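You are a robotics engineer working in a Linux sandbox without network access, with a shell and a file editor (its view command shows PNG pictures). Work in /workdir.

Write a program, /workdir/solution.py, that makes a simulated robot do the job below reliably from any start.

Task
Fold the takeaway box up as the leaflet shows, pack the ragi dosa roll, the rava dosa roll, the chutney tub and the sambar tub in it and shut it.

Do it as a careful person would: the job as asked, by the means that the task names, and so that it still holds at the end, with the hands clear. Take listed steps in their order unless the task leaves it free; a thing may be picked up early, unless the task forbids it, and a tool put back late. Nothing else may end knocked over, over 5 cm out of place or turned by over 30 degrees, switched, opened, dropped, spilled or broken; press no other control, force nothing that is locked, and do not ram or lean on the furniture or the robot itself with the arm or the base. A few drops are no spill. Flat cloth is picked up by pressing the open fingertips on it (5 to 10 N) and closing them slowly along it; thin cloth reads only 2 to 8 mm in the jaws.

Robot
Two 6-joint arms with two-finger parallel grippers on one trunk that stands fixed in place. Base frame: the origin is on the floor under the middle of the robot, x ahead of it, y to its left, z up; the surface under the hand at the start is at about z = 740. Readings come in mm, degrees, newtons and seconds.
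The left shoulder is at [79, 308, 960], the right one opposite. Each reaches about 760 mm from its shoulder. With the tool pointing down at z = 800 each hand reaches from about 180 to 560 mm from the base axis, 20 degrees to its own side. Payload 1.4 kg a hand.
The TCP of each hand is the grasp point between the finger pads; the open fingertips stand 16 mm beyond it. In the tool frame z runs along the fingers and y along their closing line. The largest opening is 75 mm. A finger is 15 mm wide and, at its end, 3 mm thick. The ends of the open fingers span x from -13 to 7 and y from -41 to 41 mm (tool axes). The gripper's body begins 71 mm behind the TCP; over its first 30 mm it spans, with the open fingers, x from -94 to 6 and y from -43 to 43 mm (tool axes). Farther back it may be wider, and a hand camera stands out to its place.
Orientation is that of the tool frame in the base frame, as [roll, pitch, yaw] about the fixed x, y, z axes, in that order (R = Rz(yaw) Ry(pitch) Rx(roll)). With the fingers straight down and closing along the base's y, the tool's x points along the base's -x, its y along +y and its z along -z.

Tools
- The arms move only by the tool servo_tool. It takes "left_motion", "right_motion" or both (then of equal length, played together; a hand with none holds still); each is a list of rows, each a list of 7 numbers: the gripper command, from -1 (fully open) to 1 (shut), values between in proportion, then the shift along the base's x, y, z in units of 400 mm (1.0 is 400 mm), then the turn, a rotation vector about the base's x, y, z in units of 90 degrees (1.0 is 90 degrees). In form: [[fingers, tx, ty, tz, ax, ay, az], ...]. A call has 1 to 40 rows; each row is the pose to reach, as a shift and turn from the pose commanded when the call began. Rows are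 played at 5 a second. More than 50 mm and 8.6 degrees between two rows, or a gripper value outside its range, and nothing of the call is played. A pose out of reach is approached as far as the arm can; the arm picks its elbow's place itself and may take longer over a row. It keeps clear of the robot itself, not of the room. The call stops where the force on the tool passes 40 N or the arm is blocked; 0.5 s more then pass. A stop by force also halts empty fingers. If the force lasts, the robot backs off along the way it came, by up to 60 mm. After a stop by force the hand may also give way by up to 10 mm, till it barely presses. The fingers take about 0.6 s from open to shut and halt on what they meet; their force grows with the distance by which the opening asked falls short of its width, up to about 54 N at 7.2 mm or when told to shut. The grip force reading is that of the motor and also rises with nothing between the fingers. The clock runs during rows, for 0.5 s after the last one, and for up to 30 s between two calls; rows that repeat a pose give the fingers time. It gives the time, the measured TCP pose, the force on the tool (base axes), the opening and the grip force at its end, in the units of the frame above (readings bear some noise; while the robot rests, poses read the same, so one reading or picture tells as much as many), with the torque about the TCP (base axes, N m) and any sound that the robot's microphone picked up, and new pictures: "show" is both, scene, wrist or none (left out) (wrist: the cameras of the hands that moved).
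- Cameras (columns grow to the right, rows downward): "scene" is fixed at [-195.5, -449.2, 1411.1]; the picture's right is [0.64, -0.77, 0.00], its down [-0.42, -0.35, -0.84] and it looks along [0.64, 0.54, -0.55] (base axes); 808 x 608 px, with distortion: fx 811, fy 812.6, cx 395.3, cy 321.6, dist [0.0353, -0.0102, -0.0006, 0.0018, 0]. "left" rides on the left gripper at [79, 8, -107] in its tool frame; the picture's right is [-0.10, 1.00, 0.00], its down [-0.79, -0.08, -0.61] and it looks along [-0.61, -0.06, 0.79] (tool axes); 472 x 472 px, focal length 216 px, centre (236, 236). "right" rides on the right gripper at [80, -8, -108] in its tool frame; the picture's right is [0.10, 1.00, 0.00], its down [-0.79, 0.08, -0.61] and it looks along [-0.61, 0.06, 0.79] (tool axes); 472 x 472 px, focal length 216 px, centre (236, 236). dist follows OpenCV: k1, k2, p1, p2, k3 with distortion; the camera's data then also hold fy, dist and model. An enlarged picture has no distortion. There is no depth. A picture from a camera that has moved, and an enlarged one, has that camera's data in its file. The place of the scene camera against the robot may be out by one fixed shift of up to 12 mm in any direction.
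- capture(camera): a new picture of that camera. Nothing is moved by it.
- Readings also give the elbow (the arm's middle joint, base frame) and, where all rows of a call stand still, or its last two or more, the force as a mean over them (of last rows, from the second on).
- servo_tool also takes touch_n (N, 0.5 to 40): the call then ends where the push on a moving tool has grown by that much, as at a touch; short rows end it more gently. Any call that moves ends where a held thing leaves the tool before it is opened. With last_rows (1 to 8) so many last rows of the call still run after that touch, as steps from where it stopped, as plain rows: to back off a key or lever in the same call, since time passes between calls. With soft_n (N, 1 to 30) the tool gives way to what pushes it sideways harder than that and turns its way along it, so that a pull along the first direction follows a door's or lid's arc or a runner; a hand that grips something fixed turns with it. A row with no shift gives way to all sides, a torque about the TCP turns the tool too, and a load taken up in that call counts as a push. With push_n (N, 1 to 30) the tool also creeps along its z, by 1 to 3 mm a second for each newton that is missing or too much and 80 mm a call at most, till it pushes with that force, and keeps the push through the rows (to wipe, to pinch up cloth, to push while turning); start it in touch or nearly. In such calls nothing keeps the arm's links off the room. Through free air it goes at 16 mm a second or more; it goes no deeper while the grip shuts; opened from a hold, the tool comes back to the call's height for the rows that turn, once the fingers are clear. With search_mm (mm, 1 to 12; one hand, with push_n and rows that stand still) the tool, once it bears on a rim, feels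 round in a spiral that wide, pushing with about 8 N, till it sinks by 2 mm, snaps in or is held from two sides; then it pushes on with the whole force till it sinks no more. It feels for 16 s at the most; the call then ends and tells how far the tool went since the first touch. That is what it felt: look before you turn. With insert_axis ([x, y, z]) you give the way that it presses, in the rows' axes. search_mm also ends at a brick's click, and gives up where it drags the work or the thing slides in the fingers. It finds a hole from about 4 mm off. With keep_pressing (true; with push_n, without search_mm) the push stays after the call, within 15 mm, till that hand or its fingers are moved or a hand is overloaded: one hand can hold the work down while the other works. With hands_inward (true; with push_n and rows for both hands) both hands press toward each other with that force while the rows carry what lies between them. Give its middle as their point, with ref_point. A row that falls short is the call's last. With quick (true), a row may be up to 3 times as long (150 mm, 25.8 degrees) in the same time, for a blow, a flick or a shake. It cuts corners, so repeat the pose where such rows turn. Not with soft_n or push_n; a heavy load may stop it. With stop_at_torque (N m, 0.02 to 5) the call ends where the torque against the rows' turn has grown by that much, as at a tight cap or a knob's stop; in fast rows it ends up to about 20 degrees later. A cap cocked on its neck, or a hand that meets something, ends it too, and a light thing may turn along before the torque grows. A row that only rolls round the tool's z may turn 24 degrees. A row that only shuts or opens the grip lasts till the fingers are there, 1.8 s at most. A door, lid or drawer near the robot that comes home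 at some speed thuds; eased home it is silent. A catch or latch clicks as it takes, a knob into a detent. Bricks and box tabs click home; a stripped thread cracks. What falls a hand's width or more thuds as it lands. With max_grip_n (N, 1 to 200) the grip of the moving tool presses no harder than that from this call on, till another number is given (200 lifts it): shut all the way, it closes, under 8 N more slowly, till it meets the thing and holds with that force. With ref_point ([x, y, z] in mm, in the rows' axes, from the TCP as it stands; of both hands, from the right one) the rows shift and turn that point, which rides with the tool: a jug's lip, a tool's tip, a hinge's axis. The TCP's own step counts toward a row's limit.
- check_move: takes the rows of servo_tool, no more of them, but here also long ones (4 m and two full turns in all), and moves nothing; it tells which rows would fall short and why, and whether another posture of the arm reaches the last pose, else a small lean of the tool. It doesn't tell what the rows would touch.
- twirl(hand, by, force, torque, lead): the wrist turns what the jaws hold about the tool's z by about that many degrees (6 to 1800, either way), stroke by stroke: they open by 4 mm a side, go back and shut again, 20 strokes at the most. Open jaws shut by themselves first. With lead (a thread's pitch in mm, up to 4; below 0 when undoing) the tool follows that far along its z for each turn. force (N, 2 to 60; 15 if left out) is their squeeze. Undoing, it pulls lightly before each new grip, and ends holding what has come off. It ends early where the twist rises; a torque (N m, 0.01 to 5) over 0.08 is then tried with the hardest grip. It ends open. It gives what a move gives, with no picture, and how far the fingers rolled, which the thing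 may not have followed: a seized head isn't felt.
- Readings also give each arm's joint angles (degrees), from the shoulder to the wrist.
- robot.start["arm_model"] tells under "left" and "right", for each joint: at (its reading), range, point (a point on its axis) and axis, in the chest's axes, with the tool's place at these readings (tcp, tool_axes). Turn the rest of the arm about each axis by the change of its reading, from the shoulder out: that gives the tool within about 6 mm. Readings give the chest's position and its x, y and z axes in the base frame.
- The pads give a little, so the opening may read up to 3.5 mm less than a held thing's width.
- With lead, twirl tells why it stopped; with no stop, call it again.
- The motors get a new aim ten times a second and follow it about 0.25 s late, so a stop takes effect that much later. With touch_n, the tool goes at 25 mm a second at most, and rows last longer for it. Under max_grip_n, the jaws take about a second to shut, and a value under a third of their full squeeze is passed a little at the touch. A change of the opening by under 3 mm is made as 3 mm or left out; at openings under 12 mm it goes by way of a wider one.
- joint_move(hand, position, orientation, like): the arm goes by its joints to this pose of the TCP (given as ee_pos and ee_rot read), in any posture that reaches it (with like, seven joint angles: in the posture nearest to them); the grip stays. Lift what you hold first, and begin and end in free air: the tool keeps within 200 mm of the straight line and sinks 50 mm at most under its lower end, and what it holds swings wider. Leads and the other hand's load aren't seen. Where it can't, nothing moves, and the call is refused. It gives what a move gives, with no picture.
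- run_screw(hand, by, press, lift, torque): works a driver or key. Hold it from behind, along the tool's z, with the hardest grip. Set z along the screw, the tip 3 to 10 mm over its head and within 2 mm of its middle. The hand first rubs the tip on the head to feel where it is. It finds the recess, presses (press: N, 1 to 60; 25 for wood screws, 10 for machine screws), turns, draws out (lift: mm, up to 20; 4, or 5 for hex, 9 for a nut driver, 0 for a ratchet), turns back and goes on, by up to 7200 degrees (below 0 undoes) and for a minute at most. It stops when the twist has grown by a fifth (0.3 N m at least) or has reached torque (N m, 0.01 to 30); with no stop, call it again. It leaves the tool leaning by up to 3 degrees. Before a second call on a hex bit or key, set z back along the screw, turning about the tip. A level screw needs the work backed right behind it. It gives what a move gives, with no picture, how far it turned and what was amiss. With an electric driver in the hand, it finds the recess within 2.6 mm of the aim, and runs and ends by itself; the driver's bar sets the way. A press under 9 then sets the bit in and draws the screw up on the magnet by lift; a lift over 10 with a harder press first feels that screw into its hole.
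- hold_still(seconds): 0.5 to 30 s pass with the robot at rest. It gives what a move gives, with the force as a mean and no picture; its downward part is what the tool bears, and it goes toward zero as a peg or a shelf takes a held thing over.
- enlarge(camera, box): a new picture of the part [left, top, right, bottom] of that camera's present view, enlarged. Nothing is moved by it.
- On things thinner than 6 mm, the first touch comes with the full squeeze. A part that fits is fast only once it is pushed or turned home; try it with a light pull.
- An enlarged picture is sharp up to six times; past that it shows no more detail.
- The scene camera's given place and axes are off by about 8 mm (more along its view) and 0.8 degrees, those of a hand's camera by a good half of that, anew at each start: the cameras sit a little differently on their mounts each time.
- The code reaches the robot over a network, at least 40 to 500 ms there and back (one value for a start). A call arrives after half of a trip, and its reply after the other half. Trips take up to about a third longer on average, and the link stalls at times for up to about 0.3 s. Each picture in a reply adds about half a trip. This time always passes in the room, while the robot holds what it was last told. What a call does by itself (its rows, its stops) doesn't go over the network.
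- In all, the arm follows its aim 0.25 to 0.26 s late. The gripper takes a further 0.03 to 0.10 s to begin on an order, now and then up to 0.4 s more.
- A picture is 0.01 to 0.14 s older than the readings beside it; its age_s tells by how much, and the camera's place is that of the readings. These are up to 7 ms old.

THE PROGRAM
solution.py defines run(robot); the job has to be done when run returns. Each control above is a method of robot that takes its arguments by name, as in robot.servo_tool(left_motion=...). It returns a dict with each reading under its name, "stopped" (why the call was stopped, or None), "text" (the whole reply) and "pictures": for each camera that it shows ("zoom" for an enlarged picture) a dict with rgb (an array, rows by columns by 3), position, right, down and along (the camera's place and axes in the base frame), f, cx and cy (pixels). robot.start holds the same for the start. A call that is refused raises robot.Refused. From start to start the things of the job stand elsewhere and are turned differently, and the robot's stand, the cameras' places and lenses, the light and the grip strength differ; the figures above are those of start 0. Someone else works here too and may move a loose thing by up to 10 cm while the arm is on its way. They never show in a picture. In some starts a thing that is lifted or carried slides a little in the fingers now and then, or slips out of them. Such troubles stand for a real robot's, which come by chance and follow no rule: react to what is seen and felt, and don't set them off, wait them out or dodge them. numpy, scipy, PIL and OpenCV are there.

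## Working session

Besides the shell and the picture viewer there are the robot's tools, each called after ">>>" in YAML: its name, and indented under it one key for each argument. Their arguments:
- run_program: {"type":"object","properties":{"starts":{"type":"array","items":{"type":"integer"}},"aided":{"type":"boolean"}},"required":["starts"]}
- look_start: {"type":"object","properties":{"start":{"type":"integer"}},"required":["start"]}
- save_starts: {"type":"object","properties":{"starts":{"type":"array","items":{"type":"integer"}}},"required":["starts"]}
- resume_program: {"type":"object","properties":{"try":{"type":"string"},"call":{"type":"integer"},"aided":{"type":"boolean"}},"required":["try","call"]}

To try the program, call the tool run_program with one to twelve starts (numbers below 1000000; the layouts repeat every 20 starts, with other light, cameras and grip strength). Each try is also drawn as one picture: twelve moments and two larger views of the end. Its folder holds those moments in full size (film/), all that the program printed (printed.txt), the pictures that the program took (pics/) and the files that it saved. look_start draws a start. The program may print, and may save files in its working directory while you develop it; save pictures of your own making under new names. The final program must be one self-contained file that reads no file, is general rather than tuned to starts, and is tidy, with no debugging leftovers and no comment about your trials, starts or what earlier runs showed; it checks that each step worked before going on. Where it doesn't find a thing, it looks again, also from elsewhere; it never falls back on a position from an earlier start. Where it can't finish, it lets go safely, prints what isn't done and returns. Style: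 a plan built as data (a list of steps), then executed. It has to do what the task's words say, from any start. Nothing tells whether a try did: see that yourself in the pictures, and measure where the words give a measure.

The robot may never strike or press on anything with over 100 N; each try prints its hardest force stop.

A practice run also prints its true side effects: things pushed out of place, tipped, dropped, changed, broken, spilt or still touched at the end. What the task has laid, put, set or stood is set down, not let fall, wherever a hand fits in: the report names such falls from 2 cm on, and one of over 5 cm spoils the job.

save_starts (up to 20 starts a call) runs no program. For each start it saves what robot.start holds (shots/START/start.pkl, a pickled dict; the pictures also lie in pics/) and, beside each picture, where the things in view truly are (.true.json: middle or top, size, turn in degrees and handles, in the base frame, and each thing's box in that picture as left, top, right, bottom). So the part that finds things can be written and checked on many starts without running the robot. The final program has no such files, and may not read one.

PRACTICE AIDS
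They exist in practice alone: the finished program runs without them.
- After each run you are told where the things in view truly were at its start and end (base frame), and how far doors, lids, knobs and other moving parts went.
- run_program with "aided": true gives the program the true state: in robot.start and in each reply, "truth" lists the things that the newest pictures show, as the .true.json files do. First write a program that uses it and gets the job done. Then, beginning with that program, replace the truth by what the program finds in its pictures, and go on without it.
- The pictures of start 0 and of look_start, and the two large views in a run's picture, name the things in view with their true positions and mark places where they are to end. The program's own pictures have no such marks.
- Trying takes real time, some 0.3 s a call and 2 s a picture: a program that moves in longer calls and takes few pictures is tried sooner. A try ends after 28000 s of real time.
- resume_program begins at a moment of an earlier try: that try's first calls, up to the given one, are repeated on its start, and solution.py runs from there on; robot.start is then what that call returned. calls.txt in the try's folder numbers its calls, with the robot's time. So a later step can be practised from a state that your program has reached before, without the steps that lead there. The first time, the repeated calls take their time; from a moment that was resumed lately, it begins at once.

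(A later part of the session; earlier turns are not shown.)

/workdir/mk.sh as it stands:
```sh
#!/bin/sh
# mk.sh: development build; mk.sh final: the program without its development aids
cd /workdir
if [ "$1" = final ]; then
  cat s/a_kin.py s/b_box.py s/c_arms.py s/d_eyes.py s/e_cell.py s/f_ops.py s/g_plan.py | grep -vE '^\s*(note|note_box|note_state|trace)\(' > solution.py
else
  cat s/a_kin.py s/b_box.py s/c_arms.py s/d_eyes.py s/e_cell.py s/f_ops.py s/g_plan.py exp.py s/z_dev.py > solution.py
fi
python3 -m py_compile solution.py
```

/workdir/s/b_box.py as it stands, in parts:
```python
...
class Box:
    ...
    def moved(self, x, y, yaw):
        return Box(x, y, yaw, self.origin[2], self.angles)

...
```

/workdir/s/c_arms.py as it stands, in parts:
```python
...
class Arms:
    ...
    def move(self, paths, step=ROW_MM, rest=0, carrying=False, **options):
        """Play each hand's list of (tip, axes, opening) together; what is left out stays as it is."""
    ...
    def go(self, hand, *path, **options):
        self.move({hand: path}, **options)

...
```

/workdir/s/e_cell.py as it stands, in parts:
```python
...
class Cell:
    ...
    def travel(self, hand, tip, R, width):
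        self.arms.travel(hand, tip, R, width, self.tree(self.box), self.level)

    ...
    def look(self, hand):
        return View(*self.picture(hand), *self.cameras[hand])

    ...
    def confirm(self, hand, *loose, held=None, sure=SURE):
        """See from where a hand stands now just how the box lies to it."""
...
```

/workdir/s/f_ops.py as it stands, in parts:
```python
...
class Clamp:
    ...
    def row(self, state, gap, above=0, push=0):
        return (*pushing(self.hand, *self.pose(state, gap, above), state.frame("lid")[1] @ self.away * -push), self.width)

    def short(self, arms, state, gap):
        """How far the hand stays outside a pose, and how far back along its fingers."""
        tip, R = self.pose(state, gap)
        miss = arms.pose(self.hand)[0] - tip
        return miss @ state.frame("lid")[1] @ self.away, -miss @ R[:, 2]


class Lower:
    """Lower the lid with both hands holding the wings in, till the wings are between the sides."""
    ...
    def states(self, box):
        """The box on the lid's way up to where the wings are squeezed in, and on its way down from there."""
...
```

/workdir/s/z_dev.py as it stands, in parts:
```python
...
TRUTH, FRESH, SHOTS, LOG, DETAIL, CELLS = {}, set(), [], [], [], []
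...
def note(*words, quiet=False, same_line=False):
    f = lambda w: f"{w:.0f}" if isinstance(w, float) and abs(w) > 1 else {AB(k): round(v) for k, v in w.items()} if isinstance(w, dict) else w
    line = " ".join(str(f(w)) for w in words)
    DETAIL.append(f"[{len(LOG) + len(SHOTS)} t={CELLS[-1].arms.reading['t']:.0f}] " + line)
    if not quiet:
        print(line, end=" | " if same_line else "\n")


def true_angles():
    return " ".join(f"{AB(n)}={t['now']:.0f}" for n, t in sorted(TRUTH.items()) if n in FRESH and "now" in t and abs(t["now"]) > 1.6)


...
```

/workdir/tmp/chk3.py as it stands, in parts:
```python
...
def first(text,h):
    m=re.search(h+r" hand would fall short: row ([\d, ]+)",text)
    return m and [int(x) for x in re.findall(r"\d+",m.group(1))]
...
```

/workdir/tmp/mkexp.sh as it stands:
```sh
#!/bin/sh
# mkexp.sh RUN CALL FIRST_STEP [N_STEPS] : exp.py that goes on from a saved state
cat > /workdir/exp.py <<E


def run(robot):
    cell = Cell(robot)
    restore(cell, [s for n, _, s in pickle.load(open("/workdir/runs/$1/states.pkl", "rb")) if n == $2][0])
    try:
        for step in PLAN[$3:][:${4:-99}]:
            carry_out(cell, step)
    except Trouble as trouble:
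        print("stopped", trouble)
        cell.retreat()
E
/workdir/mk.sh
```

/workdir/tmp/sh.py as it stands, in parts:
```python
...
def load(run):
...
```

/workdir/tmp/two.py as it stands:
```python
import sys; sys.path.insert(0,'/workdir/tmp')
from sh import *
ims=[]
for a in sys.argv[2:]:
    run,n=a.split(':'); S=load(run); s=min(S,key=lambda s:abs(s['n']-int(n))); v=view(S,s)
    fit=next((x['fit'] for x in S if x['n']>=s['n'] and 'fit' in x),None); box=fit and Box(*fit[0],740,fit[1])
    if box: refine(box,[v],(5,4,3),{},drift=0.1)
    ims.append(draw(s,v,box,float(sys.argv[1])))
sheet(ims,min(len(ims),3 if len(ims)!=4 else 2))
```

```bash
cd /workdir; for r in runs/074*; do echo $r; awk '/arrange lid \[/{p=1} p' $r/detail.txt | grep -v "spot\|lane" | awk '/ shut /{exit} 1' | cut -c1-260 | sed 's/ rs=[0-9()]* / /; s/ [lr][fb]e=[0-9()]*//g; s/ ls=[0-9()]*//; s/ fw=[0-9()]*//; s/ wt=[0-9()]*//; s/ iw=[0-9()]*//' | grep -v "^\[[^]]*\] arrange" | head -12; done 2>&1 | cut -c1-190 | head -130
```

```text
runs/074_start21
runs/074_start22
[668 t=1329] confirm [367.   5. 250.] [10.1 -7.5 -1. ] [0.7] [-0.  -0.   0.  -0.1 -0.1  0.3] bw=38 l=40 lf=56 rlw=81(74) llw=80
[674 t=1339] lower 19 ('right', 52, 0, [[-0.46, 0.83, 0.31], [-0.7, -0.12, -0.7], [-0.54, -0.54, 0.64]]) ('left', 63, 0.35, [[0.49, 0.66, 0.57], [-0.76, -0.0, 0.65], [0.43, -0.75, 0.5]])
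[676 t=1342] confirm [348.   3. 257.] [ 7.7 -4.  -0.2] [0.81] [ 0.4  0.   0.1 -0.2 -0.3  0.1] bw=38 l=40 lf=56 rlw=80(74) llw=80(76)
[679 t=1348] confirm [350.  -0. 256.] [10.5 -7.5 -0.5] [0.81] [ 0.5 -0.4 -0.  -0.2  0.3  2.8] bw=59 l=48 lf=56 rlw=80(74) llw=80(76)
[682 t=1353] down bw=61 llw=118 l=48 lf=56 rlw=117 [340.0, 8.0, 741.0] [350.5  -0.5 256.5] [-8.6 -1.4] [-9.  -1.8]
[683 t=1354] down bw=72 llw=120 l=46 lf=56 rlw=116 [336.0, 10.0, 741.0] [350.5  -0.5 256.5] [-10.1  -1.7] [-10.2  -1.4]
[684 t=1356] down bw=79 llw=120 l=49 lf=56 rlw=115 [335.0, 11.0, 741.0] [347.1   0.3 256.5] [-10.5  -0.4] [-11.7   0.1]
[685 t=1357] down llw=120 l=53 lf=56 rlw=115 [335.0, 11.0, 741.0] [343.7   1.2 256.5] [-10.    0.2] [-13.1   0.6]
[686 t=1359] down llw=121 l=56 lf=56 rlw=115 [335.0, 11.0, 741.0] [340.3   2.  256.5] [-10.9  -0.7] [-13.7   1.5]
[687 t=1360] down llw=121 l=63 lf=56 rlw=117 [334.0, 12.0, 741.0] [336.9   2.8 256.5] [-12.3  -0.7] [-13.6   2.3]
[696 t=1381] survey [342.   4. 257.] [ 8.  -9.2 -0.6] [0.89, 0.91] bw=90 l=67 lf=53(56) rlw=87 llw=105(89)
[696 t=1381] 1381s l 87 (67)
runs/074_start23
[795 t=1653] confirm [364.   2. 271.] [-13.8   0.4  -0.5] [0.77] [ 0.2  0.   0.  -0.1 -0.  -1. ] bw=35(41) l=38(33) lf=62 rlw=74 llw=79
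[801 t=1663] lower 14 ('left', 52, 0, [[0.46, 0.83, 0.31], [-0.7, 0.12, 0.7], [0.54, -0.54, 0.64]]) ('right', 63, 0.35, [[-0.49, 0.66, 0.57], [-0.76, -0.0, -0.65], [-0.43, -0.75, 0.5]])
[803 t=1666] confirm [348. -19. 287.] [-10.9  -3.3  -0.8] [0.81] [ 0.2 -0.  -0.  -0.3 -0.1 -1.7] bw=38(41) l=36(33) lf=63 rlw=74 llw=79
[806 t=1671] confirm [346. -16. 288.] [-13.2   0.3  -0.5] [0.9] [-0.2 -0.3  0.   0.2 -0.3 -0.3] bw=62 l=45 lf=63 rlw=74 llw=79
[809 t=1676] down bw=64 llw=113 l=44 lf=62 rlw=110 [358.0, -14.0, 741.0] [345.8 -15.7 287.5] [-5.7  1.2] [-10.   -0.5]
[810 t=1677] down bw=74 llw=115 l=44 lf=62 rlw=111 [355.0, -15.0, 741.0] [345.8 -15.7 287.5] [-7.4  1.2] [-10.  -1.]
[811 t=1679] down bw=81 llw=115 l=47 lf=62 rlw=111 [354.0, -16.0, 741.0] [342.4 -16.7 287.5] [-8.3  0.9] [-10.4  -0.2]
[812 t=1680] down llw=115 l=50 lf=62 rlw=111 [353.0, -16.0, 741.0] [339.1 -17.8 287.5] [-8.6  1.2] [-10.4   0.6]
[813 t=1681] down llw=115 l=55 lf=62 rlw=111 [353.0, -16.0, 741.0] [335.7 -18.8 287.5] [-8.2  2. ] [-11.7   1.1]
[814 t=1683] down llw=118 l=62 lf=62 rlw=112 [353.0, -16.0, 741.0] [332.4 -19.9 287.5] [-9.5  2.3] [-12.2   1.7]
[823 t=1703] survey [337. -17. 287.] [-14.1  -2.   -0.3] [0.86, 0.89] bw=86 l=70(65) lf=59 rlw=89 llw=101(88)
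[823 t=1703] 1703s l 89 (65)
runs/074_start24
[637 t=1462] confirm [371. -12. 286.] [ 2.1 -3.1 -1.2] [0.74] [-0.1  0.2  0.  -0.3  0.  -2.8] bw=43(46) l=39 lf=61 rlw=63 llw=74
[643 t=1475] lower 16 ('left', 52, 0, [[0.46, 0.83, 0.31], [-0.7, 0.12, 0.7], [0.54, -0.54, 0.64]]) ('right', 52, 0.35, [[-0.49, 0.66, 0.57], [-0.76, -0.0, -0.65], [-0.43, -0.75, 0.5]])
[645 t=1478] confirm [363. -24. 279.] [ 1.4 -5.6 -0.4] [0.81] [-0.1 -0.1 -0.   0.1  0.3 -1.7] bw=44 l=37 lf=61 rlw=63 llw=74
[648 t=1485] confirm [358. -19. 278.] [-4.  -1.2 -0.5] [0.9] [-0.1  0.1  0.   0.5 -0.4  0.9] bw=62 l=47 lf=61 rlw=63 llw=74
[651 t=1491] down bw=66 llw=116 l=45 lf=62 rlw=113 [361.0, -16.0, 741.0] [358.  -19.2 278.5] [-6.6  1.1] [-5.9 -0.5]
[652 t=1493] down bw=76 llw=116 l=46 lf=62 rlw=113 [358.0, -15.0, 741.0] [358.  -19.2 278.5] [-5.4  0.7] [-7.4 -1.8]
[653 t=1494] down bw=83 llw=116 l=47 lf=62 rlw=112 [356.0, -15.0, 741.0] [354.5 -19.7 278.5] [-6.4  0.7] [-8.  -0.6]
[654 t=1496] down llw=115 l=50 lf=62 rlw=112 [354.0, -15.0, 741.0] [351.1 -20.3 278.5] [-7.7  0.6] [-8.3  0.3]
[655 t=1498] down llw=115 l=55 lf=62 rlw=112 [353.0, -16.0, 741.0] [347.6 -20.8 278.5] [-8.4  3.2] [-9.4  1.1]
[656 t=1499] down llw=116 l=62 lf=62 rlw=113 [353.0, -15.0, 741.0] [344.1 -21.3 278.5] [-9.   2.9] [-10.9   0.8]
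[665 t=1523] survey [348. -17. 280.] [-4.  -2.2 -1.1] [0.89, 0.84] bw=87 l=70 lf=60 rlw=103(88) llw=99(89)
[665 t=1523] 1523s l 95 (66)
runs/074_start27
[707 t=1412] confirm [349.  -4. 277.] [-4.   3.7  0.4] [0.81] [ 0.2 -0.5 -0.  -0.2  0.2 -0.1] bw=40(45) l=36 lf=63 rlw=73 llw=78(81)
[713 t=1422] lower 17 ('right', 52, 0, [[-0.46, 0.83, 0.31], [-0.7, -0.12, -0.7], [-0.54, -0.54, 0.64]]) ('left', 63, 0.35, [[0.49, 0.66, 0.57], [-0.76, -0.0, 0.65], [0.43, -0.75, 0.5]])
[715 t=1425] confirm [364.  -2. 260.] [-7.7  6.5 -0. ] [0.85] [-0.3  0.1 -0.1  0.1  0.1 -0.4] bw=41(45) l=35 lf=63 rlw=74(79) llw=78(81)
[718 t=1431] confirm [368.  -3. 260.] [-4.3  5.  -0.3] [0.92] [ 0.5 -0.3 -0.  -0.3  0.1 -0.4] bw=64 l=44 lf=63 rlw=74(79) llw=78(81)
[721 t=1436] down bw=66 llw=117 l=42 lf=62 rlw=115 [372.0, -7.0, 741.0] [367.7  -3.  259.7] [-5.6  1.3] [-8.5  0.5]
[722 t=1437] down bw=74 llw=117 l=44 lf=62 rlw=114 [371.0, -6.0, 741.0] [367.7  -3.  259.7] [-7.3 -0.7] [-10.    0.4]
[723 t=1439] down bw=82 llw=117 l=46 lf=62 rlw=114 [371.0, -6.0, 741.0] [364.3  -2.4 259.7] [-7.1  1.1] [-10.6   1.6]
[724 t=1440] down llw=118 l=50 lf=62 rlw=114 [371.0, -5.0, 741.0] [360.8  -1.7 259.7] [-7.4  1.1] [-11.7   1.8]
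[725 t=1442] down llw=118 l=55 lf=62 rlw=114 [371.0, -5.0, 741.0] [357.4  -1.1 259.7] [-7.1  1.3] [-13.2   1.5]
[726 t=1443] down llw=119 l=62 lf=62 rlw=116 [370.0, -5.0, 741.0] [353.9  -0.5 259.7] [-7.4  2.5] [-14.    2.3]
[735 t=1463] survey [366.  -3. 260.] [-2.6  1.7 -0.1] [0.93, 0.92] bw=93 l=64 lf=60 rlw=86 llw=101(89)
[735 t=1463] 1463s l 86 (66)
runs/074_start29
runs/074_start31
[639 t=1320] lower 19 ('right', 52, 0, [[-0.46, 0.83, 0.31], [-0.7, -0.12, -0.7], [-0.54, -0.54, 0.64]]) ('left', 52, 0.35, [[0.49, 0.66, 0.57], [-0.76, -0.0, 0.65], [0.43, -0.75, 0.5]])
[641 t=1325] confirm [358.  19. 261.] [-3.9 -0.8 -0.8] [0.85] [ 0.2  0.1  0.   0.  -0.3  1.2] bw=43 l=36 lf=62 rlw=74 llw=76
[644 t=1331] confirm [360.  16. 261.] [-2.  -4.  -0.9] [0.86] [ 0.4 -0.2 -0.  -0.2  0.3  0.1] bw=63 l=45 lf=62 rlw=74 llw=76
[647 t=1335] down bw=64 llw=115 l=44 lf=60 rlw=113 [361.0, 19.0, 741.0] [360.   16.  261.1] [-4.4  2.5] [-7.4 -0.4]
[648 t=1337] down bw=74 llw=116 l=45 lf=60 rlw=112 [360.0, 19.0, 741.0] [360.   16.  261.1] [-4.9  2.7] [-9.6 -2.4]
[649 t=1338] down bw=82 llw=116 l=47 lf=60 rlw=112 [359.0, 20.0, 741.0] [356.5  16.5 261.1] [-6.4  1.8] [-9.8 -1.4]
[650 t=1340] down llw=116 l=50 lf=60 rlw=112 [357.0, 20.0, 741.0] [353.1  17.1 261.1] [-6.4  2.8] [-9.8  0.5]
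[651 t=1341] down llw=116 l=55 lf=60 rlw=112 [355.0, 20.0, 741.0] [349.6  17.6 261.1] [-6.5  3.7] [-10.4   2.3]
[652 t=1342] down llw=117 l=62 lf=60 rlw=113 [354.0, 20.0, 741.0] [346.2  18.1 261.1] [-6.1  4. ] [-11.9   2.5]
[661 t=1363] survey [352.  14. 262.] [-1.2 -5.5 -0.9] [0.81, 0.91] bw=93 l=63 lf=58 rlw=88 llw=103(88)
[661 t=1363] 1363s l 88 (66)
runs/074_start33
[662 t=1608] confirm [368.  -1. 271.] [ 7.4 -2.9 -0.1] [0.86] [ 0.1 -0.2  0.  -0.1 -0.2  0.3] bw=43 l=37 lf=66 rlw=80 llw=76
[668 t=1621] lower 19 ('left', 52, 0, [[0.46, 0.83, 0.31], [-0.7, 0.12, 0.7], [0.54, -0.54, 0.64]]) ('right', 52, 0.35, [[-0.49, 0.66, 0.57], [-0.76, -0.0, -0.65], [-0.43, -0.75, 0.5]])
[670 t=1624] confirm [348.   0. 277.] [ 5.6 -3.6 -0.3] [0.8] [ 0.  -0.   0.  -0.2 -0.  -0.8] bw=43 l=37 lf=66 rlw=80 llw=76
[673 t=1630] confirm [349.   3. 277.] [ 7.4 -1.  -0.2] [0.94] [ 0.  -0.2  0.  -0.2 -0.2 -0.5] bw=61 l=46 lf=66 rlw=80 llw=76
[676 t=1637] down bw=63 llw=115 l=44 lf=64 rlw=117 [342.0, 5.0, 741.0] [349.4   3.  276.8] [-6.4  0.6] [-8.9  1.2]
[677 t=1638] down bw=73 llw=115 l=45 lf=64 rlw=117 [341.0, 4.0, 741.0] [349.4   3.  276.8] [-7.5 -0.2] [-9.3  1.2]
[678 t=1640] down bw=80 llw=115 l=47 lf=64 rlw=117 [339.0, 5.0, 741.0] [345.9   2.5 276.8] [-7.7  0.4] [-10.9   1.9]
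[679 t=1642] down llw=116 l=51 lf=64 rlw=118 [338.0, 5.0, 741.0] [342.4   2.1 276.8] [-8.2  0.6] [-11.6   1.5]
[680 t=1644] down llw=118 l=56 lf=64 rlw=118 [338.0, 6.0, 741.0] [339.    1.7 276.8] [-8.9  1.9] [-13.2   1.6]
[681 t=1645] down llw=120 l=61 lf=64 rlw=118 [337.0, 6.0, 741.0] [335.5   1.3 276.8] [-9.5  2.7] [-13.9   2.7]
[690 t=1669] survey [343.   6. 276.] [6.7 0.5 0.2] [0.85, 0.94] bw=90 l=66 lf=65 rlw=77(88) llw=98(87)
[690 t=1669] 1669s l 77 (65)
runs/074_start34
[654 t=1363] confirm [363.   5. 273.] [1.5 1.6 0.7] [0.8] [ 0.1  0.  -0.   0.  -0.2 -2.4] bw=35 l=44 lf=65 rlw=77 llw=69
[660 t=1374] lower 15 ('right', 52, 0, [[-0.46, 0.83, 0.31], [-0.7, -0.12, -0.7], [-0.54, -0.54, 0.64]]) ('left', 63, 0.35, [[0.49, 0.66, 0.57], [-0.76, -0.0, 0.65], [0.43, -0.75, 0.5]])
[662 t=1377] confirm [367.   5. 259.] [1.7 6.  0.8] [0.85] [ 0.4  0.   0.1 -0.2 -0.5  0.3] bw=36 l=43 lf=65(61) rlw=77 llw=69
[665 t=1383] confirm [367.   1. 258.] [2.  2.4 0.1] [0.83] [ 0.5 -0.2 -0.  -0.   0.3  0.6] bw=58 l=50 lf=65(61) rlw=77 llw=69
[668 t=1388] down bw=59 llw=114 l=49 lf=61 rlw=114 [365.0, -4.0, 741.0] [367.    1.4 258.1] [-5.2  0.8] [-10.1  -0.9]
[669 t=1390] down bw=69 llw=114 l=49 lf=61 rlw=113 [362.0, -3.0, 741.0] [367.    1.4 258.1] [-5.4  1.2] [-12.   -2.9]
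[670 t=1391] down bw=76 llw=114 l=51 lf=61 rlw=113 [361.0, -3.0, 741.0] [363.5   2.1 258.1] [-6.   1.6] [-12.3  -1.1]
[671 t=1392] down llw=115 l=55 lf=61 rlw=113 [361.0, -3.0, 741.0] [360.1   2.9 258.1] [-6.6  1.4] [-13.3  -0.9]
[672 t=1394] down llw=115 l=61 lf=61 rlw=115 [360.0, -3.0, 741.0] [356.7   3.6 258.1] [-7.   3.1] [-14.2   0.4]
[673 t=1395] down llw=116 l=66 lf=61 rlw=116 [360.0, -3.0, 741.0] [353.3   4.3 258.1] [-7.2  3.4] [-14.7   1. ]
[682 t=1416] survey [362.  -1. 258.] [ 2.2  0.9 -0.1] [0.85, 0.89] bw=89 l=69 lf=58 rlw=83(88) llw=102(87)
[682 t=1416] 1416s l 83 (70)
runs/074_start36
[743 t=1566] confirm [359.  -0. 270.] [10.1  3.7  0.5] [0.84] [ 0.3 -0.4 -0.  -0.1  0.1 -2.4] bw=33 l=40 lf=67 rlw=72 llw=72
[749 t=1576] lower 16 ('right', 52, 0, [[-0.18, 0.91, 0.36], [-0.73, 0.13, -0.67], [-0.66, -0.38, 0.64]]) ('left', 52, 0.35, [[0.49, 0.66, 0.57], [-0.76, -0.0, 0.65], [0.43, -0.75, 0.5]])
[751 t=1578] confirm [328.   2. 260.] [10.   6.4  0.7] [0.87] [-0.1 -0.2  0.  -0.3 -0.2 -3.8] bw=34 l=38 lf=67 rlw=72 llw=72
[754 t=1584] confirm [325.  -1. 260.] [7.5 3.4 0.6] [0.92] [ 0.3 -0.2 -0.   0.2  0.3  0.5] bw=61 l=47 lf=67 rlw=72 llw=72
[757 t=1589] down bw=62 llw=121 l=47 lf=66 rlw=106 [318.0, -3.0, 741.0] [325.5  -0.6 259.6] [-2.3 -0.8] [-6.1  0.7]
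[758 t=1591] down bw=72 llw=121 l=48 lf=66 rlw=108 [316.0, -1.0, 741.0] [325.5  -0.6 259.6] [-4.5 -1.7] [-7.4 -0.6]
[759 t=1592] down bw=79 llw=120 l=49 lf=66 rlw=107 [314.0, -1.0, 741.0] [322.    0.1 259.6] [-5.1 -0.6] [-8.8  1. ]
[760 t=1594] down llw=120 l=53 lf=66 rlw=108 [312.0, -1.0, 741.0] [318.6   0.7 259.6] [-5.4 -0.4] [-10.5   0.1]
[761 t=1595] down llw=121 l=57 lf=66 rlw=108 [312.0, -2.0, 741.0] [315.1   1.3 259.6] [-5.1  1. ] [-11.9   1.5]
[762 t=1596] down llw=121 l=63 lf=66 rlw=109 [311.0, -2.0, 741.0] [311.7   2.  259.6] [-6.1  0.8] [-12.1   1.8]
[771 t=1617] survey [319.  -1. 259.] [ 8.2 -0.   0.1] [0.85, 0.9] bw=91 l=66 lf=63(66) rlw=99(88) llw=100(88)
[771 t=1617] 1617s l 99 (66)
runs/074_start38
[693 t=1626] lower 22 ('right', 52, 0, [[-0.18, 0.91, 0.36], [-0.73, 0.13, -0.67], [-0.66, -0.38, 0.64]]) ('left', 52, 0.35, [[0.49, 0.66, 0.57], [-0.76, -0.0, 0.65], [0.43, -0.75, 0.5]])
[695 t=1632] confirm [344.  27. 257.] [-2.2 11.3  1. ] [0.87] [ 0.3 -0.2  0.2 -0.3 -0.6 -4.2] bw=44 l=32 lf=69 rlw=74 llw=69
[698 t=1638] confirm [337.  20. 257.] [-8.9  4.1  1.1] [0.79] [ 0.2  0.1 -0.   0.6  0.6  0.7] bw=67 l=41 lf=69 rlw=74 llw=69
[701 t=1644] down bw=73 llw=68 l=47 lf=67 rlw=74 [346.0, 13.0, 741.0] [337.1  20.1 257.1] [-9.1  0.3] [-16.    2.2]
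[702 t=1646] down bw=77 llw=68 l=50 lf=67 rlw=74 [333.0, 16.0, 741.0] [337.1  20.1 257.1] [-10.9   0.3] [-17.4   3.2]
[703 t=1648] down bw=78 llw=68 l=50 lf=67 rlw=71 [300.0, 24.0, 741.0] [333.7  20.9 257.1] [-11.7   0.8] [-18.5   3.8]
[704 t=1649] down bw=79 llw=67 l=50 lf=67 rlw=68 [274.0, 32.0, 741.0] [330.3  21.7 257.1] [-13.9   2.8] [-19.7   5.4]
[705 t=1651] down bw=80 llw=65 l=50 lf=67 rlw=66 [258.0, 37.0, 741.0] [326.9  22.5 257.1] [-18.5   6.5] [-21.2   6.2]
[714 t=1674] survey [238.  37. 253.] [-8.6  1.4  1.4] [0.79, 0.75] bw=42 l=33 lf=68 rlw=65 llw=64
[714 t=1674] 1674s l 50 (32)
[716 t=1708] confirm [239.  41. 254.] [ -9.  -23.4 -12.5] [0.12] [-0.  -0.   0.  -0.1 -0.3  0. ] bw=42(38) l=33(29) lf=68 rlw=65 llw=64
[725 t=1733] survey [244.  65. 268.] [-3.9  0.9  2. ] [0.79, 0.8] bw=38 l=29 lf=72(67) rlw=66 llw=64
runs/074_start39
[806 t=1831] lower 14 ('right', 63, 0, [[-0.35, 0.84, 0.41], [-0.76, -0.0, -0.64], [-0.54, -0.54, 0.64]]) ('left', 52, 0.35, [[0.49, 0.66, 0.57], [-0.76, -0.0, 0.65], [0.43, -0.75, 0.5]])
[808 t=1864] confirm [344.   4. 259.] [-4.2  9.3  2.1] [0.86] [-0.2  0.   0.1 -0.4 -0.1 -1.8] bw=35(38) l=33 lf=69 rlw=72(69) llw=82
[811 t=1870] confirm [340.  -1. 258.] [-8.   4.3  1.1] [0.75] [ 0.4 -0.3  0.   0.3  0.4  0.8] bw=66(63) l=42 lf=69 rlw=72(69) llw=82
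[814 t=1876] down bw=65 llw=116 l=43 lf=67 rlw=106 [347.0, -6.0, 741.0] [340.   -0.7 258.1] [-5.6  0.7] [-8.2 -0.4]
[815 t=1877] down bw=73 llw=116 l=46 lf=67 rlw=109 [347.0, -6.0, 741.0] [340.   -0.7 258.1] [-7.4  0.2] [-8.1 -0.3]
[816 t=1879] down bw=81 llw=116 l=48 lf=67 rlw=109 [345.0, -6.0, 741.0] [336.6   0.  258.1] [-7.2  0.6] [-8.4  0.8]
[817 t=1880] down llw=116 l=51 lf=67 rlw=109 [344.0, -6.0, 741.0] [333.1   0.8 258.1] [-7.6  1.6] [-8.7  1.1]
[818 t=1882] down llw=115 l=56 lf=67 rlw=109 [344.0, -6.0, 741.0] [329.7   1.5 258.1] [-8.1  2. ] [-9.3  1.5]
[819 t=1883] down llw=116 l=62 lf=67 rlw=109 [343.0, -6.0, 741.0] [326.3   2.2 258.1] [-8.5  1.4] [-9.8  2.1]
[828 t=1905] survey [333.  -0. 257.] [-10.1   5.6   1.6] [0.8, 0.89] bw=87 l=69 lf=64 rlw=88 llw=101(87)
[828 t=1905] 1905s l 88 (65)
```

```bash
cd /workdir; python3 tmp/fz.py 074_start38 1630 1656 | cut -c1-250; echo; python3 tmp/fz.py 074_start39 1862 1878 | cut -c1-250; python3 tmp/two.py 1.5 074_start38:695 074_start38:698 074_start39:808 074_start39:811
```

```text
1632 r u=98 s=136 d=-24 z=166 Z=[-0.65, -0.76, 0.06] X=[-0.2, 0.2, 1.0] cmd 96,136,-25 bw=45 l=32 llw=68 rlw=74 lf=68 
1635 r u=81 s=136 d=11 z=175 Z=[-0.66, -0.61, 0.45] X=[-0.2, 0.7, 0.7] cmd 81,132,11 bw=65 l=43 llw=68 rlw=74 lf=68 
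1638 l u=-118 s=130 d=-9 z=175 Z=[0.43, -0.86, 0.28] X=[0.5, 0.5, 0.7] cmd -117,128,-8 r u=81 s=136 d=10 z=175 Z=[-0.66, -0.6, 0.45] X=[-0.2, 0.7, 0.7] bw=65 l=43 llw=68 rlw=74 lf=68 
1640 l u=-99 s=131 d=15 z=169 Z=[0.43, -0.86, 0.28] X=[0.5, 0.5, 0.7] cmd -98,130,14 r u=81 s=136 d=11 z=175 Z=[-0.66, -0.6, 0.45] X=[-0.2, 0.7, 0.7] bw=65 l=43 llw=68 rlw=74 lf=68 
1642 l u=-53 s=135 d=-14 z=176 Z=[0.5, -0.75, 0.43] X=[0.5, 0.7, 0.6] cmd -52,134,-14 r u=46 s=140 d=-22 z=184 Z=[-0.69, -0.48, 0.54] X=[-0.1, 0.8, 0.6] cmd 46,136,-20 bw=73 l=47 llw=68 rlw=74 lf=67 
1644 l u=-53 s=134 d=-14 z=176 Z=[0.5, -0.75, 0.43] X=[0.5, 0.7, 0.6] cmd -52,134,-14 r u=46 s=140 d=-22 z=184 Z=[-0.69, -0.48, 0.54] X=[-0.1, 0.8, 0.6] cmd 46,136,-20 bw=73 l=47 llw=68 rlw=74 lf=67 
1646 l u=-52 s=130 d=-15 z=166 Z=[0.51, -0.74, 0.45] X=[0.5, 0.7, 0.5] cmd -53,129,-13 r u=44 s=131 d=-22 z=172 Z=[-0.69, -0.4, 0.6] X=[-0.1, 0.9, 0.4] cmd 45,129,-18 bw=77 l=50 llw=68 rlw=74 lf=67 
1648 l u=-52 s=114 d=-15 z=153 Z=[0.51, -0.76, 0.4] X=[0.5, 0.6, 0.6] cmd -55,112,-12 r u=42 s=113 d=-22 z=156 Z=[-0.69, -0.38, 0.61] X=[-0.1, 0.9, 0.4] cmd 45,109,-17 bw=78 l=50 llw=68 rlw=71 lf=67 
1649 l u=-50 s=96 d=-15 z=138 Z=[0.51, -0.79, 0.35] X=[0.5, 0.6, 0.6] cmd -54,94,-7 r u=41 s=93 d=-21 z=140 Z=[-0.7, -0.36, 0.62] X=[-0.1, 0.9, 0.4] cmd 45,88,-14 bw=79 l=50 llw=67 rlw=68 lf=67 
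1651 l u=-47 s=78 d=-14 z=123 Z=[0.51, -0.8, 0.3] X=[0.5, 0.6, 0.6] cmd -53,78,-2 r u=39 s=79 d=-20 z=128 Z=[-0.72, -0.34, 0.6] X=[-0.1, 0.9, 0.4] cmd 47,70,-6 bw=80 l=50 llw=65 rlw=66 lf=67 
1653 l u=-112 s=91 d=23 z=132 Z=[0.41, -0.91, -0.04] X=[0.6, 0.2, 0.8] cmd -113,90,21 r u=86 s=88 d=7 z=133 Z=[-0.64, -0.63, 0.44] X=[-0.1, 0.6, 0.8] cmd 86,84,7 bw=63 l=41 llw=63 rlw=65 lf=67 
1656 r u=86 s=88 d=8 z=133 Z=[-0.64, -0.63, 0.44] X=[-0.1, 0.6, 0.8] bw=62 l=41 llw=63 rlw=65 lf=67 

1864 r u=89 s=139 d=-22 z=157 Z=[-0.53, -0.83, -0.18] X=[-0.3, -0.0, 0.9] cmd 88,137,-20 bw=38 l=31 llw=79 rlw=69 lf=67 
1868 r u=78 s=132 d=16 z=170 Z=[-0.54, -0.75, 0.38] X=[-0.3, 0.6, 0.7] cmd 79,131,18 bw=62 l=45 llw=79 rlw=69 lf=67 
1870 l u=-117 s=131 d=-2 z=174 Z=[0.43, -0.87, 0.25] X=[0.5, 0.5, 0.7] cmd -116,130,-1 r u=78 s=132 d=16 z=170 Z=[-0.54, -0.75, 0.38] X=[-0.3, 0.6, 0.7] bw=63 l=45 llw=79 rlw=69 lf=67 
1872 l u=-99 s=129 d=16 z=167 Z=[0.43, -0.86, 0.27] X=[0.5, 0.5, 0.7] cmd -99,130,14 r u=78 s=132 d=16 z=170 Z=[-0.54, -0.75, 0.38] X=[-0.3, 0.6, 0.7] bw=63 l=45 llw=79 rlw=69 lf=67 
1874 l u=-60 s=132 d=20 z=169 Z=[0.47, -0.85, 0.25] X=[0.5, 0.5, 0.7] cmd -52,137,18 r u=46 s=136 d=16 z=175 Z=[-0.56, -0.74, 0.37] X=[-0.3, 0.6, 0.7] cmd 38,139,14 bw=65 l=43 llw=116 rlw=106 lf=67 
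1876 l u=-60 s=132 d=20 z=169 Z=[0.47, -0.85, 0.25] X=[0.5, 0.5, 0.7] cmd -52,137,18 r u=46 s=136 d=16 z=175 Z=[-0.56, -0.74, 0.37] X=[-0.3, 0.6, 0.7] cmd 38,139,14 bw=65 l=43 llw=116 rlw=106 lf=67 
1877 l u=-59 s=132 d=20 z=158 Z=[0.47, -0.8, 0.37] X=[0.5, 0.6, 0.6] cmd -52,137,17 r u=45 s=133 d=15 z=161 Z=[-0.57, -0.65, 0.51] X=[-0.3, 0.7, 0.6] cmd 40,136,14 bw=73 l=46 llw=116 rlw=109 lf=67 
```

View /workdir/tmp/m.png

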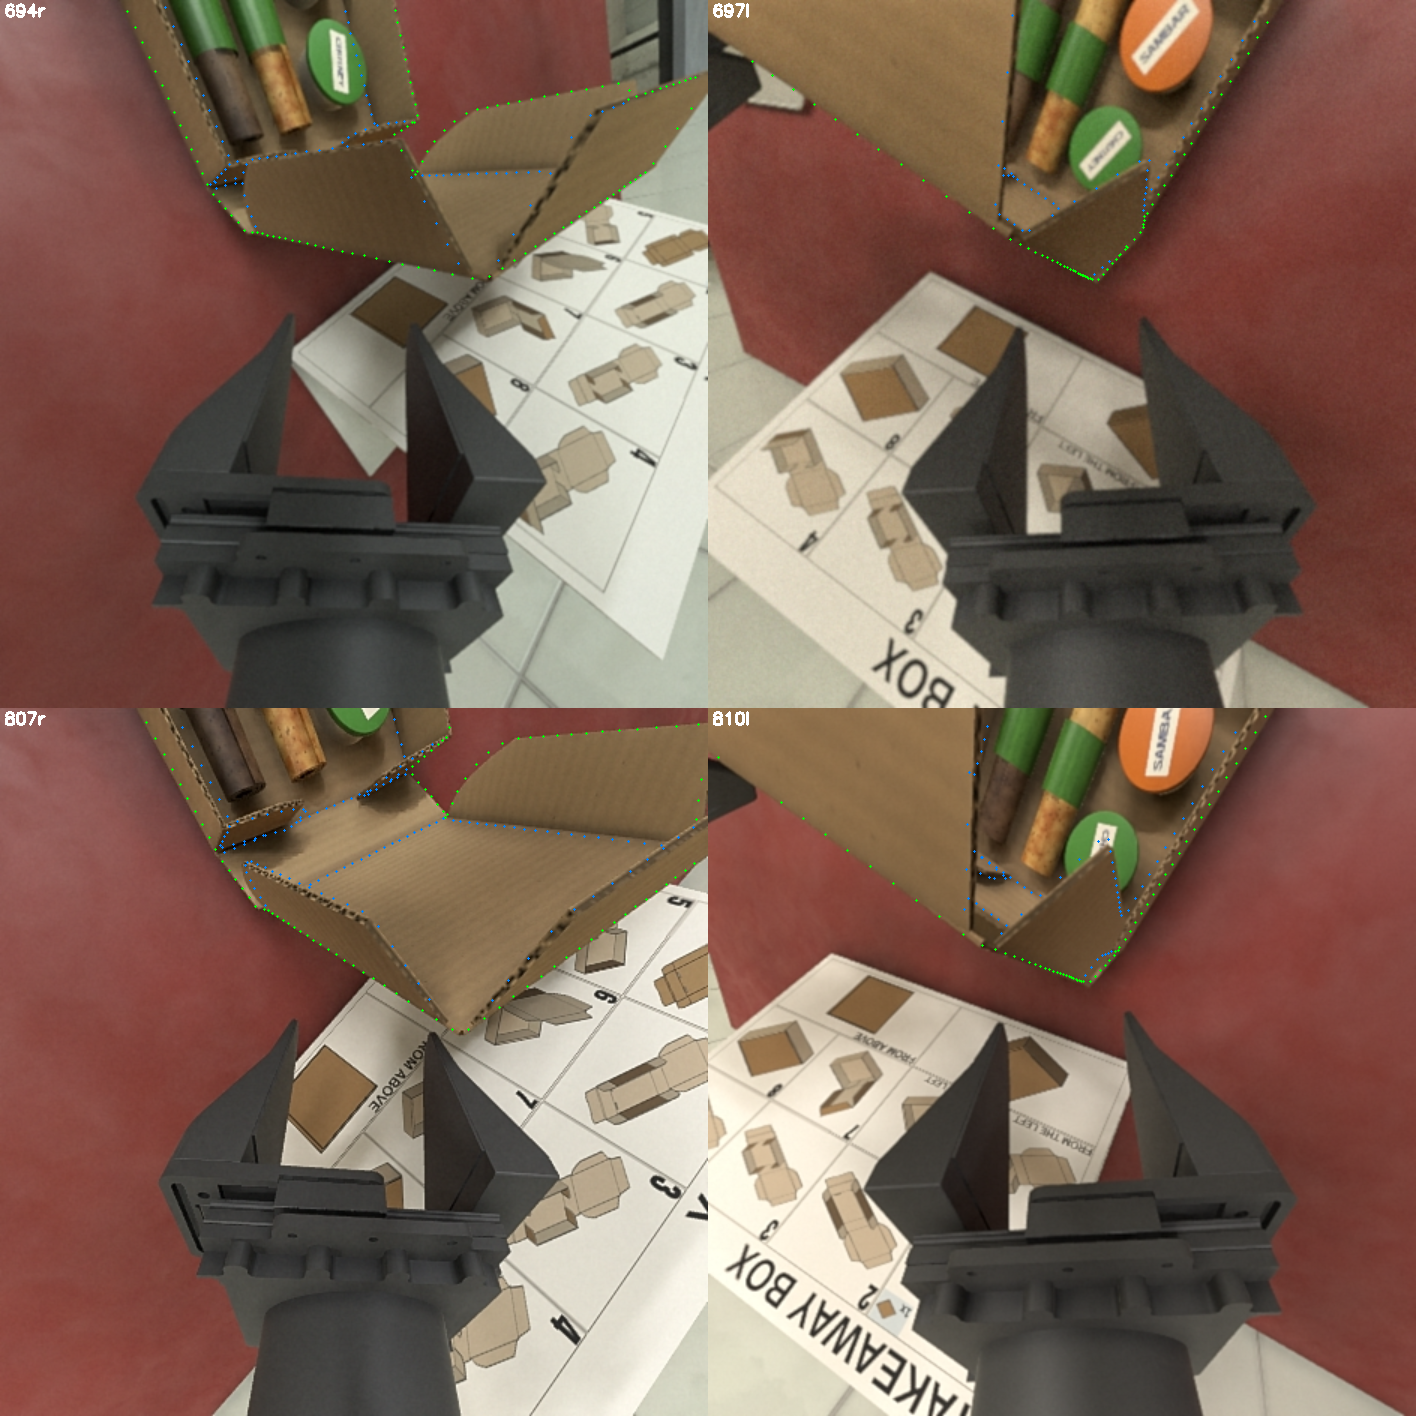

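```bash
cd /workdir; python3 - <<'E'
import pickle,numpy as np,glob
np.set_printoptions(precision=1,suppress=True,linewidth=200)
for d in sorted(glob.glob('runs/074*')):
    S=pickle.load(open(d+'/states.pkl','rb'))
    print(d[-2:],*[np.degrees(z) for z in S[-1][2]['zeros'].values()],*[c[1] for c in S[-1][2]['cameras'].values()])
print([(n,t) for n,t,s in pickle.load(open('runs/074_start38/states.pkl','rb'))][-5:])
E
grep -n "lower 2\|arrange lid \[" runs/074_start38/detail.txt | cut -c1-150; grep -h "survey" runs/074_start3[89]/detail.txt | cut -c1-90 | sed -n '1,3p;18,21p'
```

```text
21 [ 0.1  0.1  0.3  1.4 -1.4 -3. ] [-0.7 -0.1  0.3  2.3  0.3 -1.3] [-5.4 -3.1  1.1] [ 7.  -5.5  1.5]
22 [-0.1  0.1 -0.1 -3.1 -2.1 -0.4] [-0.4 -0.2 -0.2 -0.2 -1.6 -2.5] [ 5.6  3.5 -7.9] [ 2.3 -5.3  1.1]
23 [-0.1 -0.2  0.6  1.  -0.8  1.9] [-0.8 -0.   0.7  2.6  2.   0.3] [ 4.2 -1.7  4.5] [5.2 2.1 0. ]
24 [-0.7 -0.5  0.2 -1.6  0.3 -0.6] [-1.3  0.1  0.1  1.7  2.1 -1.5] [0.2 0.3 3. ] [ 0.4 -1.   6. ]
27 [-0.5 -0.1  0.5  0.5  2.2  3.9] [ 0.1 -0.1  0.4  0.7  0.3  1. ] [ 0.4 -1.7 -0.6] [-5.1  4.1  0.4]
29 [0.2 0.2 0.1 1.3 0.9 1.4] [ 0.9  0.2 -0.  -0.2 -1.1 -2.9] [-0.7  1.1  2.7] [ 4.7 -1.9 -0.6]
31 [-0.4 -0.3  0.2 -0.6 -0.4 -0.8] [-0.8  0.   0.2  1.8  0.1 -0.6] [ 4.2  2.6 -8.6] [-2.5 -3.1 -0.2]
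33 [-0.1 -0.1 -0.  -1.5 -0.3  0.9] [-0.4 -0.2 -0.3 -1.   1.2 -4.3] [ 4.9 -5.9 -4.2] [-3.3 -1.   3.6]
34 [ 0.2 -0.1  0.3  0.4  1.3  0.7] [ 0.1  0.1 -0.2 -0.8  1.6 -0.1] [-4.   3.2  6.1] [-6.5  0.5 12.8]
36 [ 0.1 -0.2  0.1 -1.1  1.5  1. ] [ 0.4 -0.4 -0.3 -2.4 -0.   1.4] [-8.2 -5.   5.5] [-7.5  2.2 -0.5]
38 [1.5 0.5 0.9 3.7 0.2 0.2] [ 1.3 -0.7  0.3 -1.3  0.9  0.3] [ 1.4 -8.2  2. ] [ 1.5  0.5 -1.2]
39 [ 2.   0.6  0.8  4.1 -0.6 -1.4] [ 1.6 -0.3  0.2 -1.3 -0.4  2.1] [-4.  -2.6  0.9] [ 5.9 -4.7 -9.6]
[(672, 'pack the sambar tub'), (693, 'lower the lid, wings inside'), (714, 'lower the lid, wings inside'), (725, 'lower the lid, wings inside'), (756, 'lower the lid, wings inside')]
335:[693 t=1626] arrange lid [340.4  20.2 257.2] 26 None
336:[693 t=1626] lower 22 ('right', 52, 0, [[-0.18, 0.91, 0.36], [-0.73, 0.13, -0.67], [-0.66, -0.38, 0.64]]) ('left', 52, 0.35, [[0.49, 0.66, 0.57], 
350:[714 t=1674] arrange lid [238.4  37.4 253.4] 2 [345. -80. 258.]
358:[725 t=1733] arrange lid [244.1  64.9 268. ] 12 [345.   0. 258.]
374:[756 t=1834] arrange lid [255.6  38.7 261.5] 11 [365.   0. 258.]
[76 t=137] survey [380. 156. 149.] [-10.1   4.4   1.1] [0.86, 0.88] rs=91 rfe=-38 rbe=-42
[109 t=206] survey [355.  81. 160.] [-7.9  4.4  1.6] [0.82, 0.88] rs=92 rfe=-37 rbe=-40 lb
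[164 t=303] survey [357.  81. 160.] [-8.5  5.1  1.6] [0.82, 0.87] rs=92 rfe=-37 rbe=-39 ls
[592 t=1316] survey [345.  17. 257.] [-4.9  3.4  1.5] [0.75, 0.89] fw=88 wt=90 iw=91 bw=43
[598 t=1336] survey [345.  21. 258.] [-5.2  7.2  1.7] [0.76, 0.89, 0.84, 0.87] fw=87 wt=90
[618 t=1400] survey [345.  18. 257.] [-5.5  3.7  1.4] [0.73, 0.88] fw=88 wt=90 iw=91 bw=42
[624 t=1417] survey [345.  20. 258.] [-5.4  6.3  1.6] [0.73, 0.88, 0.85, 0.85] fw=87 wt=90
```

```bash
cd /workdir; tmp/mkexp.sh 074_start38 693 10 1; cat >> exp.py <<'E'


def probe(self):
    cell, arms, (first, second) = self.cell, self.cell.arms, self.clamps
    print("lower", self.margin, *[(c.hand, c.width, c.share, c.R.round(2).T.tolist()) for c in self.clamps])
    cell.travel(first.hand, *first.row(cell.box, 34, 24))
    cell.confirm(first.hand, "back wall", "lid")
    rising = self.states(cell.box)[0]
    arms.go(first.hand, first.row(cell.box, 34, 20), first.row(cell.box, 24, 10), *(first.row(state, 24) for state in rising), step=15)
    cell.box = rising[-1]
    cell.travel(second.hand, *second.row(cell.box, 34, 24))
    cell.confirm(second.hand)
    sinking = self.states(rising[0].moved(*cell.box.place))[1]
    arms.go(second.hand, second.row(cell.box, 24, 8), step=15)
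    for gap, push in ((24, 0), (16, 0), (10, 0), (5, 0), (0, 0), (-7, 0), (-7, 3), (-7, 7)):
        arms.move({c.hand: [c.row(sinking[0], gap, 0, push)] for c in self.clamps}, step=7, rest=1)
        note(gap, push, true_angles(), TRUTH.get("takeaway box", {}).get("centre"), *[np.array(c.short(arms, sinking[0], gap)) for c in self.clamps])
        cell.look("left"), cell.look("right")
    raise KeyboardInterrupt
Lower.run = probe
_r = run
def run(robot):
    with contextlib.suppress(KeyboardInterrupt):
        _r(robot)
E
./mk.sh; sed -n '690,696p' runs/074_start38/calls.txt
```

```text
690 1618.0 s servo_tool
691 1622.0 s servo_tool
692 1622.3 s capture
693 1626.4 s servo_tool
694 1631.6 s servo_tool
695 1631.9 s capture
696 1635.2 s servo_tool
```

>>> resume_program:
  try: "074_start38"
  call: 693
  aided: true

```text
start 38: the program ran to its end; ended at 1659 s after 30 calls; force stops 1, the hardest at 40 N; side effects: dosa box lid is still touched; picture: runs/079_start38/film.png
truly, at the start (base frame, mm): takeaway box middle [391.0, 151.0, 741.0], turned 148.0 degrees; ragi dosa roll middle [404.0, -401.0, 756.0], turned -173.0 degrees; takeaway box inside top [390.0, 149.0, 743.0], turned 148.0 degrees; rava dosa roll middle [345.0, -407.0, 756.0], turned -176.0 degrees; chutney tub middle [389.0, 494.0, 754.0], turned 30.0 degrees; sambar tub middle [557.0, 357.0, 754.0], turned -9.0 degrees; takeaway box lid middle [261.0, -53.0, 741.0], turned to 0.0 degrees (shut 90.0, open 0.0); takeaway box left lid wing middle [350.0, -114.0, 741.0], turned to 0.0 degrees (shut 90.0, open 0.0); takeaway box lid flap middle [200.0, -148.0, 741.0], turned to 0.0 degrees (shut 90.0, open 0.0); takeaway box right lid wing middle [168.0, 2.0,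 741.0], turned to 0.0 degrees (shut 90.0, open 0.0); takeaway box back wall middle [324.0, 47.0, 741.0], turned to -0.0 degrees (shut 90.0, open 0.0); takeaway box right front ear middle [357.0, 318.0, 741.0], turned to -0.0 degrees (shut 90.0, open 0.0); takeaway box left back ear middle [424.0, -16.0, 741.0], turned to 0.0 degrees (shut 90.0, open 0.0); takeaway box right back ear middle [225.0, 111.0, 741.0], turned to 0.0 degrees (shut 90.0, open 0.0); takeaway box inner wall middle [489.0, 305.0, 741.0], turned to -0.0 degrees (shut 90.0, open 0.0); takeaway box wall top middle [473.0, 280.0, 741.0], turned to -0.0 degrees (shut 90.0, open 0.0)
truly, at the end (base frame, mm): takeaway box middle [347.0, 16.0, 741.0], turned -104.0 degrees; ragi dosa roll middle [337.0, -34.0, 755.0], turned -104.0 degrees; takeaway box inside top [348.0, 16.0, 743.0], turned -104.0 degrees; rava dosa roll middle [347.0, 6.0, 755.0], turned 76.0 degrees; chutney tub middle [394.0, 48.0, 757.0], turned -33.0 degrees; sambar tub middle [325.0, 66.0, 757.0], turned 147.0 degrees; takeaway box right lid wing middle [369.0, -85.0, 864.0], turned to 74.4 degrees (shut 90.0, open 0.0); takeaway box left lid wing middle [415.0, 97.0, 865.0], turned to 67.7 degrees (shut 90.0, open 0.0); takeaway box lid middle [410.0, 0.0, 871.0], turned to 46.9 degrees (shut 90.0, open 0.0); takeaway box lid flap middle [344.0, 17.0, 947.0], turned to 67.5 degrees (shut 90.0, open 0.0); takeaway box back wall middle [448.0, -9.0, 767.0], turned to 73.4 degrees (shut 90.0, open 0.0); takeaway box right side middle [324.0, -72.0, 768.0], turned to 90.2 degrees (shut 90.0, open 0.0); takeaway box left side middle [369.0, 105.0, 768.0], turned to 89.2 degrees (shut 90.0, open 0.0); takeaway box wall top middle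 [256.0, 39.0, 795.0], turned to 90.2 degrees (shut 90.0, open 0.0); takeaway box left front ear middle [271.0, 100.0, 768.0], turned to 89.6 degrees (shut 90.0, open 0.0); takeaway box inner wall middle [260.0, 38.0, 768.0], turned to 89.1 degrees (shut 90.0, open 0.0)
truly, parts that move: takeaway box lid turns from 90 (shut) to 0 (open) degrees: 0 at the start, -1.6 to 69.3 on the way, 46.9 at the end; takeaway box left lid wing turns from 90 (shut) to 0 (open) degrees: 0 at the start, 0 to 123.6 on the way, 67.7 at the end; takeaway box lid flap turns from 90 (shut) to 0 (open) degrees: 0 at the start, -34.1 to 120.7 on the way, 67.5 at the end; takeaway box right lid wing turns from 90 (shut) to 0 (open) degrees: 0 at the start, 0 to 132.6 on the way, 74.4 at the end; takeaway box back wall turns from 90 (shut) to 0 (open) degrees: -0 at the start, -1.2 to 90.5 on the way, 73.4 at the end; takeaway box right front ear turns from 90 (shut) to 0 (open) degrees: -0 at the start, -72.7 to 162.1 on the way, 89.6 at the end; takeaway box left back ear turns from 90 (shut) to 0 (open) degrees: 0 at the start, -78.8 to 162.3 on the way, 91.9 at the end; takeaway box right back ear turns from 90 (shut) to 0 (open) degrees: 0 at the start, -77.3 to 162.6 on the way, 89.6 at the end
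lower 21.599203314527802 ('right', 52, 0, [[-0.18, 0.91, 0.36], [-0.73, 0.13, -0.67], [-0.66, -0.38, 0.64]]) ('left', 52, 0.35, [[0.49, 0.66, 0.57], [-0.76, -0.0, 0.65], [0.43, -0.75, 0.5]])
24 0 bw=67 lbe=92 lfe=90 llw=68 ls=89 l=44 lf=68 rbe=90 rlw=74 rs=90 [346.0, 16.0, 741.0] [-0.5 -0.7] [1.  1.2]
16 0 bw=66 lbe=92 lfe=90 llw=68 ls=89 l=44 lf=68 rlw=74 rs=90 wt=90 [346.0, 16.0, 741.0] [0.7 1. ] [1.4 1. ]
10 0 bw=66 lbe=92 lfe=90 llw=68 ls=89 l=44 lf=68 rlw=74 rs=90 wt=90 [346.0, 16.0, 741.0] [0.5 0.7] [0.8 1.7]
5 0 bw=68 lbe=92 lfe=90 llw=68 ls=89 l=44 lf=68 rlw=74 rs=90 wt=90 [346.0, 16.0, 741.0] [0.4 1.2] [3.2 2.6]
0 0 bw=71 lbe=92 lfe=90 llw=68 ls=89 l=45 lf=68 rlw=74 rs=90 wt=90 [346.0, 16.0, 741.0] [1.3 0.9] [3.2 2. ]
-7 0 bw=74 lbe=92 lfe=90 llw=68 ls=89 l=47 lf=68 rlw=74 rs=90 wt=90 [346.0, 16.0, 741.0] [2.6 1.7] [3.3 2.3]
-7 3 bw=74 lbe=92 lfe=90 llw=68 ls=89 l=47 lf=68 rlw=74 rs=90 wt=90 [347.0, 16.0, 741.0] [-3.1 -0.2] [-5.6  1.3]
-7 7 bw=73 lbe=92 lfe=90 llw=68 ls=89 l=47 lf=68 rlw=74 rs=90 wt=90 [347.0, 16.0, 741.0] [-9.1  0. ] [-15.4   1.8]
```

```bash
cd /workdir; ls runs/079_start38/pics | tail -18 | tr '\n' ' '; python3 - <<'E'
import glob,cv2,numpy as np,os
f=sorted(glob.glob('runs/079_start38/pics/*.png'),key=lambda p:int(os.path.basename(p).split('_')[0]))[-16:]
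ims=[cv2.resize(cv2.imread(p)[90:330,100:380],None,fx=1.6,fy=1.6) for p in f]
cv2.imwrite('tmp/m.png',np.vstack([np.hstack([ims[2*k+h] for k in (0,2,4,5)]) for h in (0,1)]))
E
```

```text
778_right.json 778_right.png 780_left.json 780_left.png 781_right.json 781_right.png 783_left.json 783_left.png 784_right.json 784_right.png 786_left.json 786_left.png 787_right.json 787_right.png 789_left.json 789_left.png 790_right.json 790_right.png 
```

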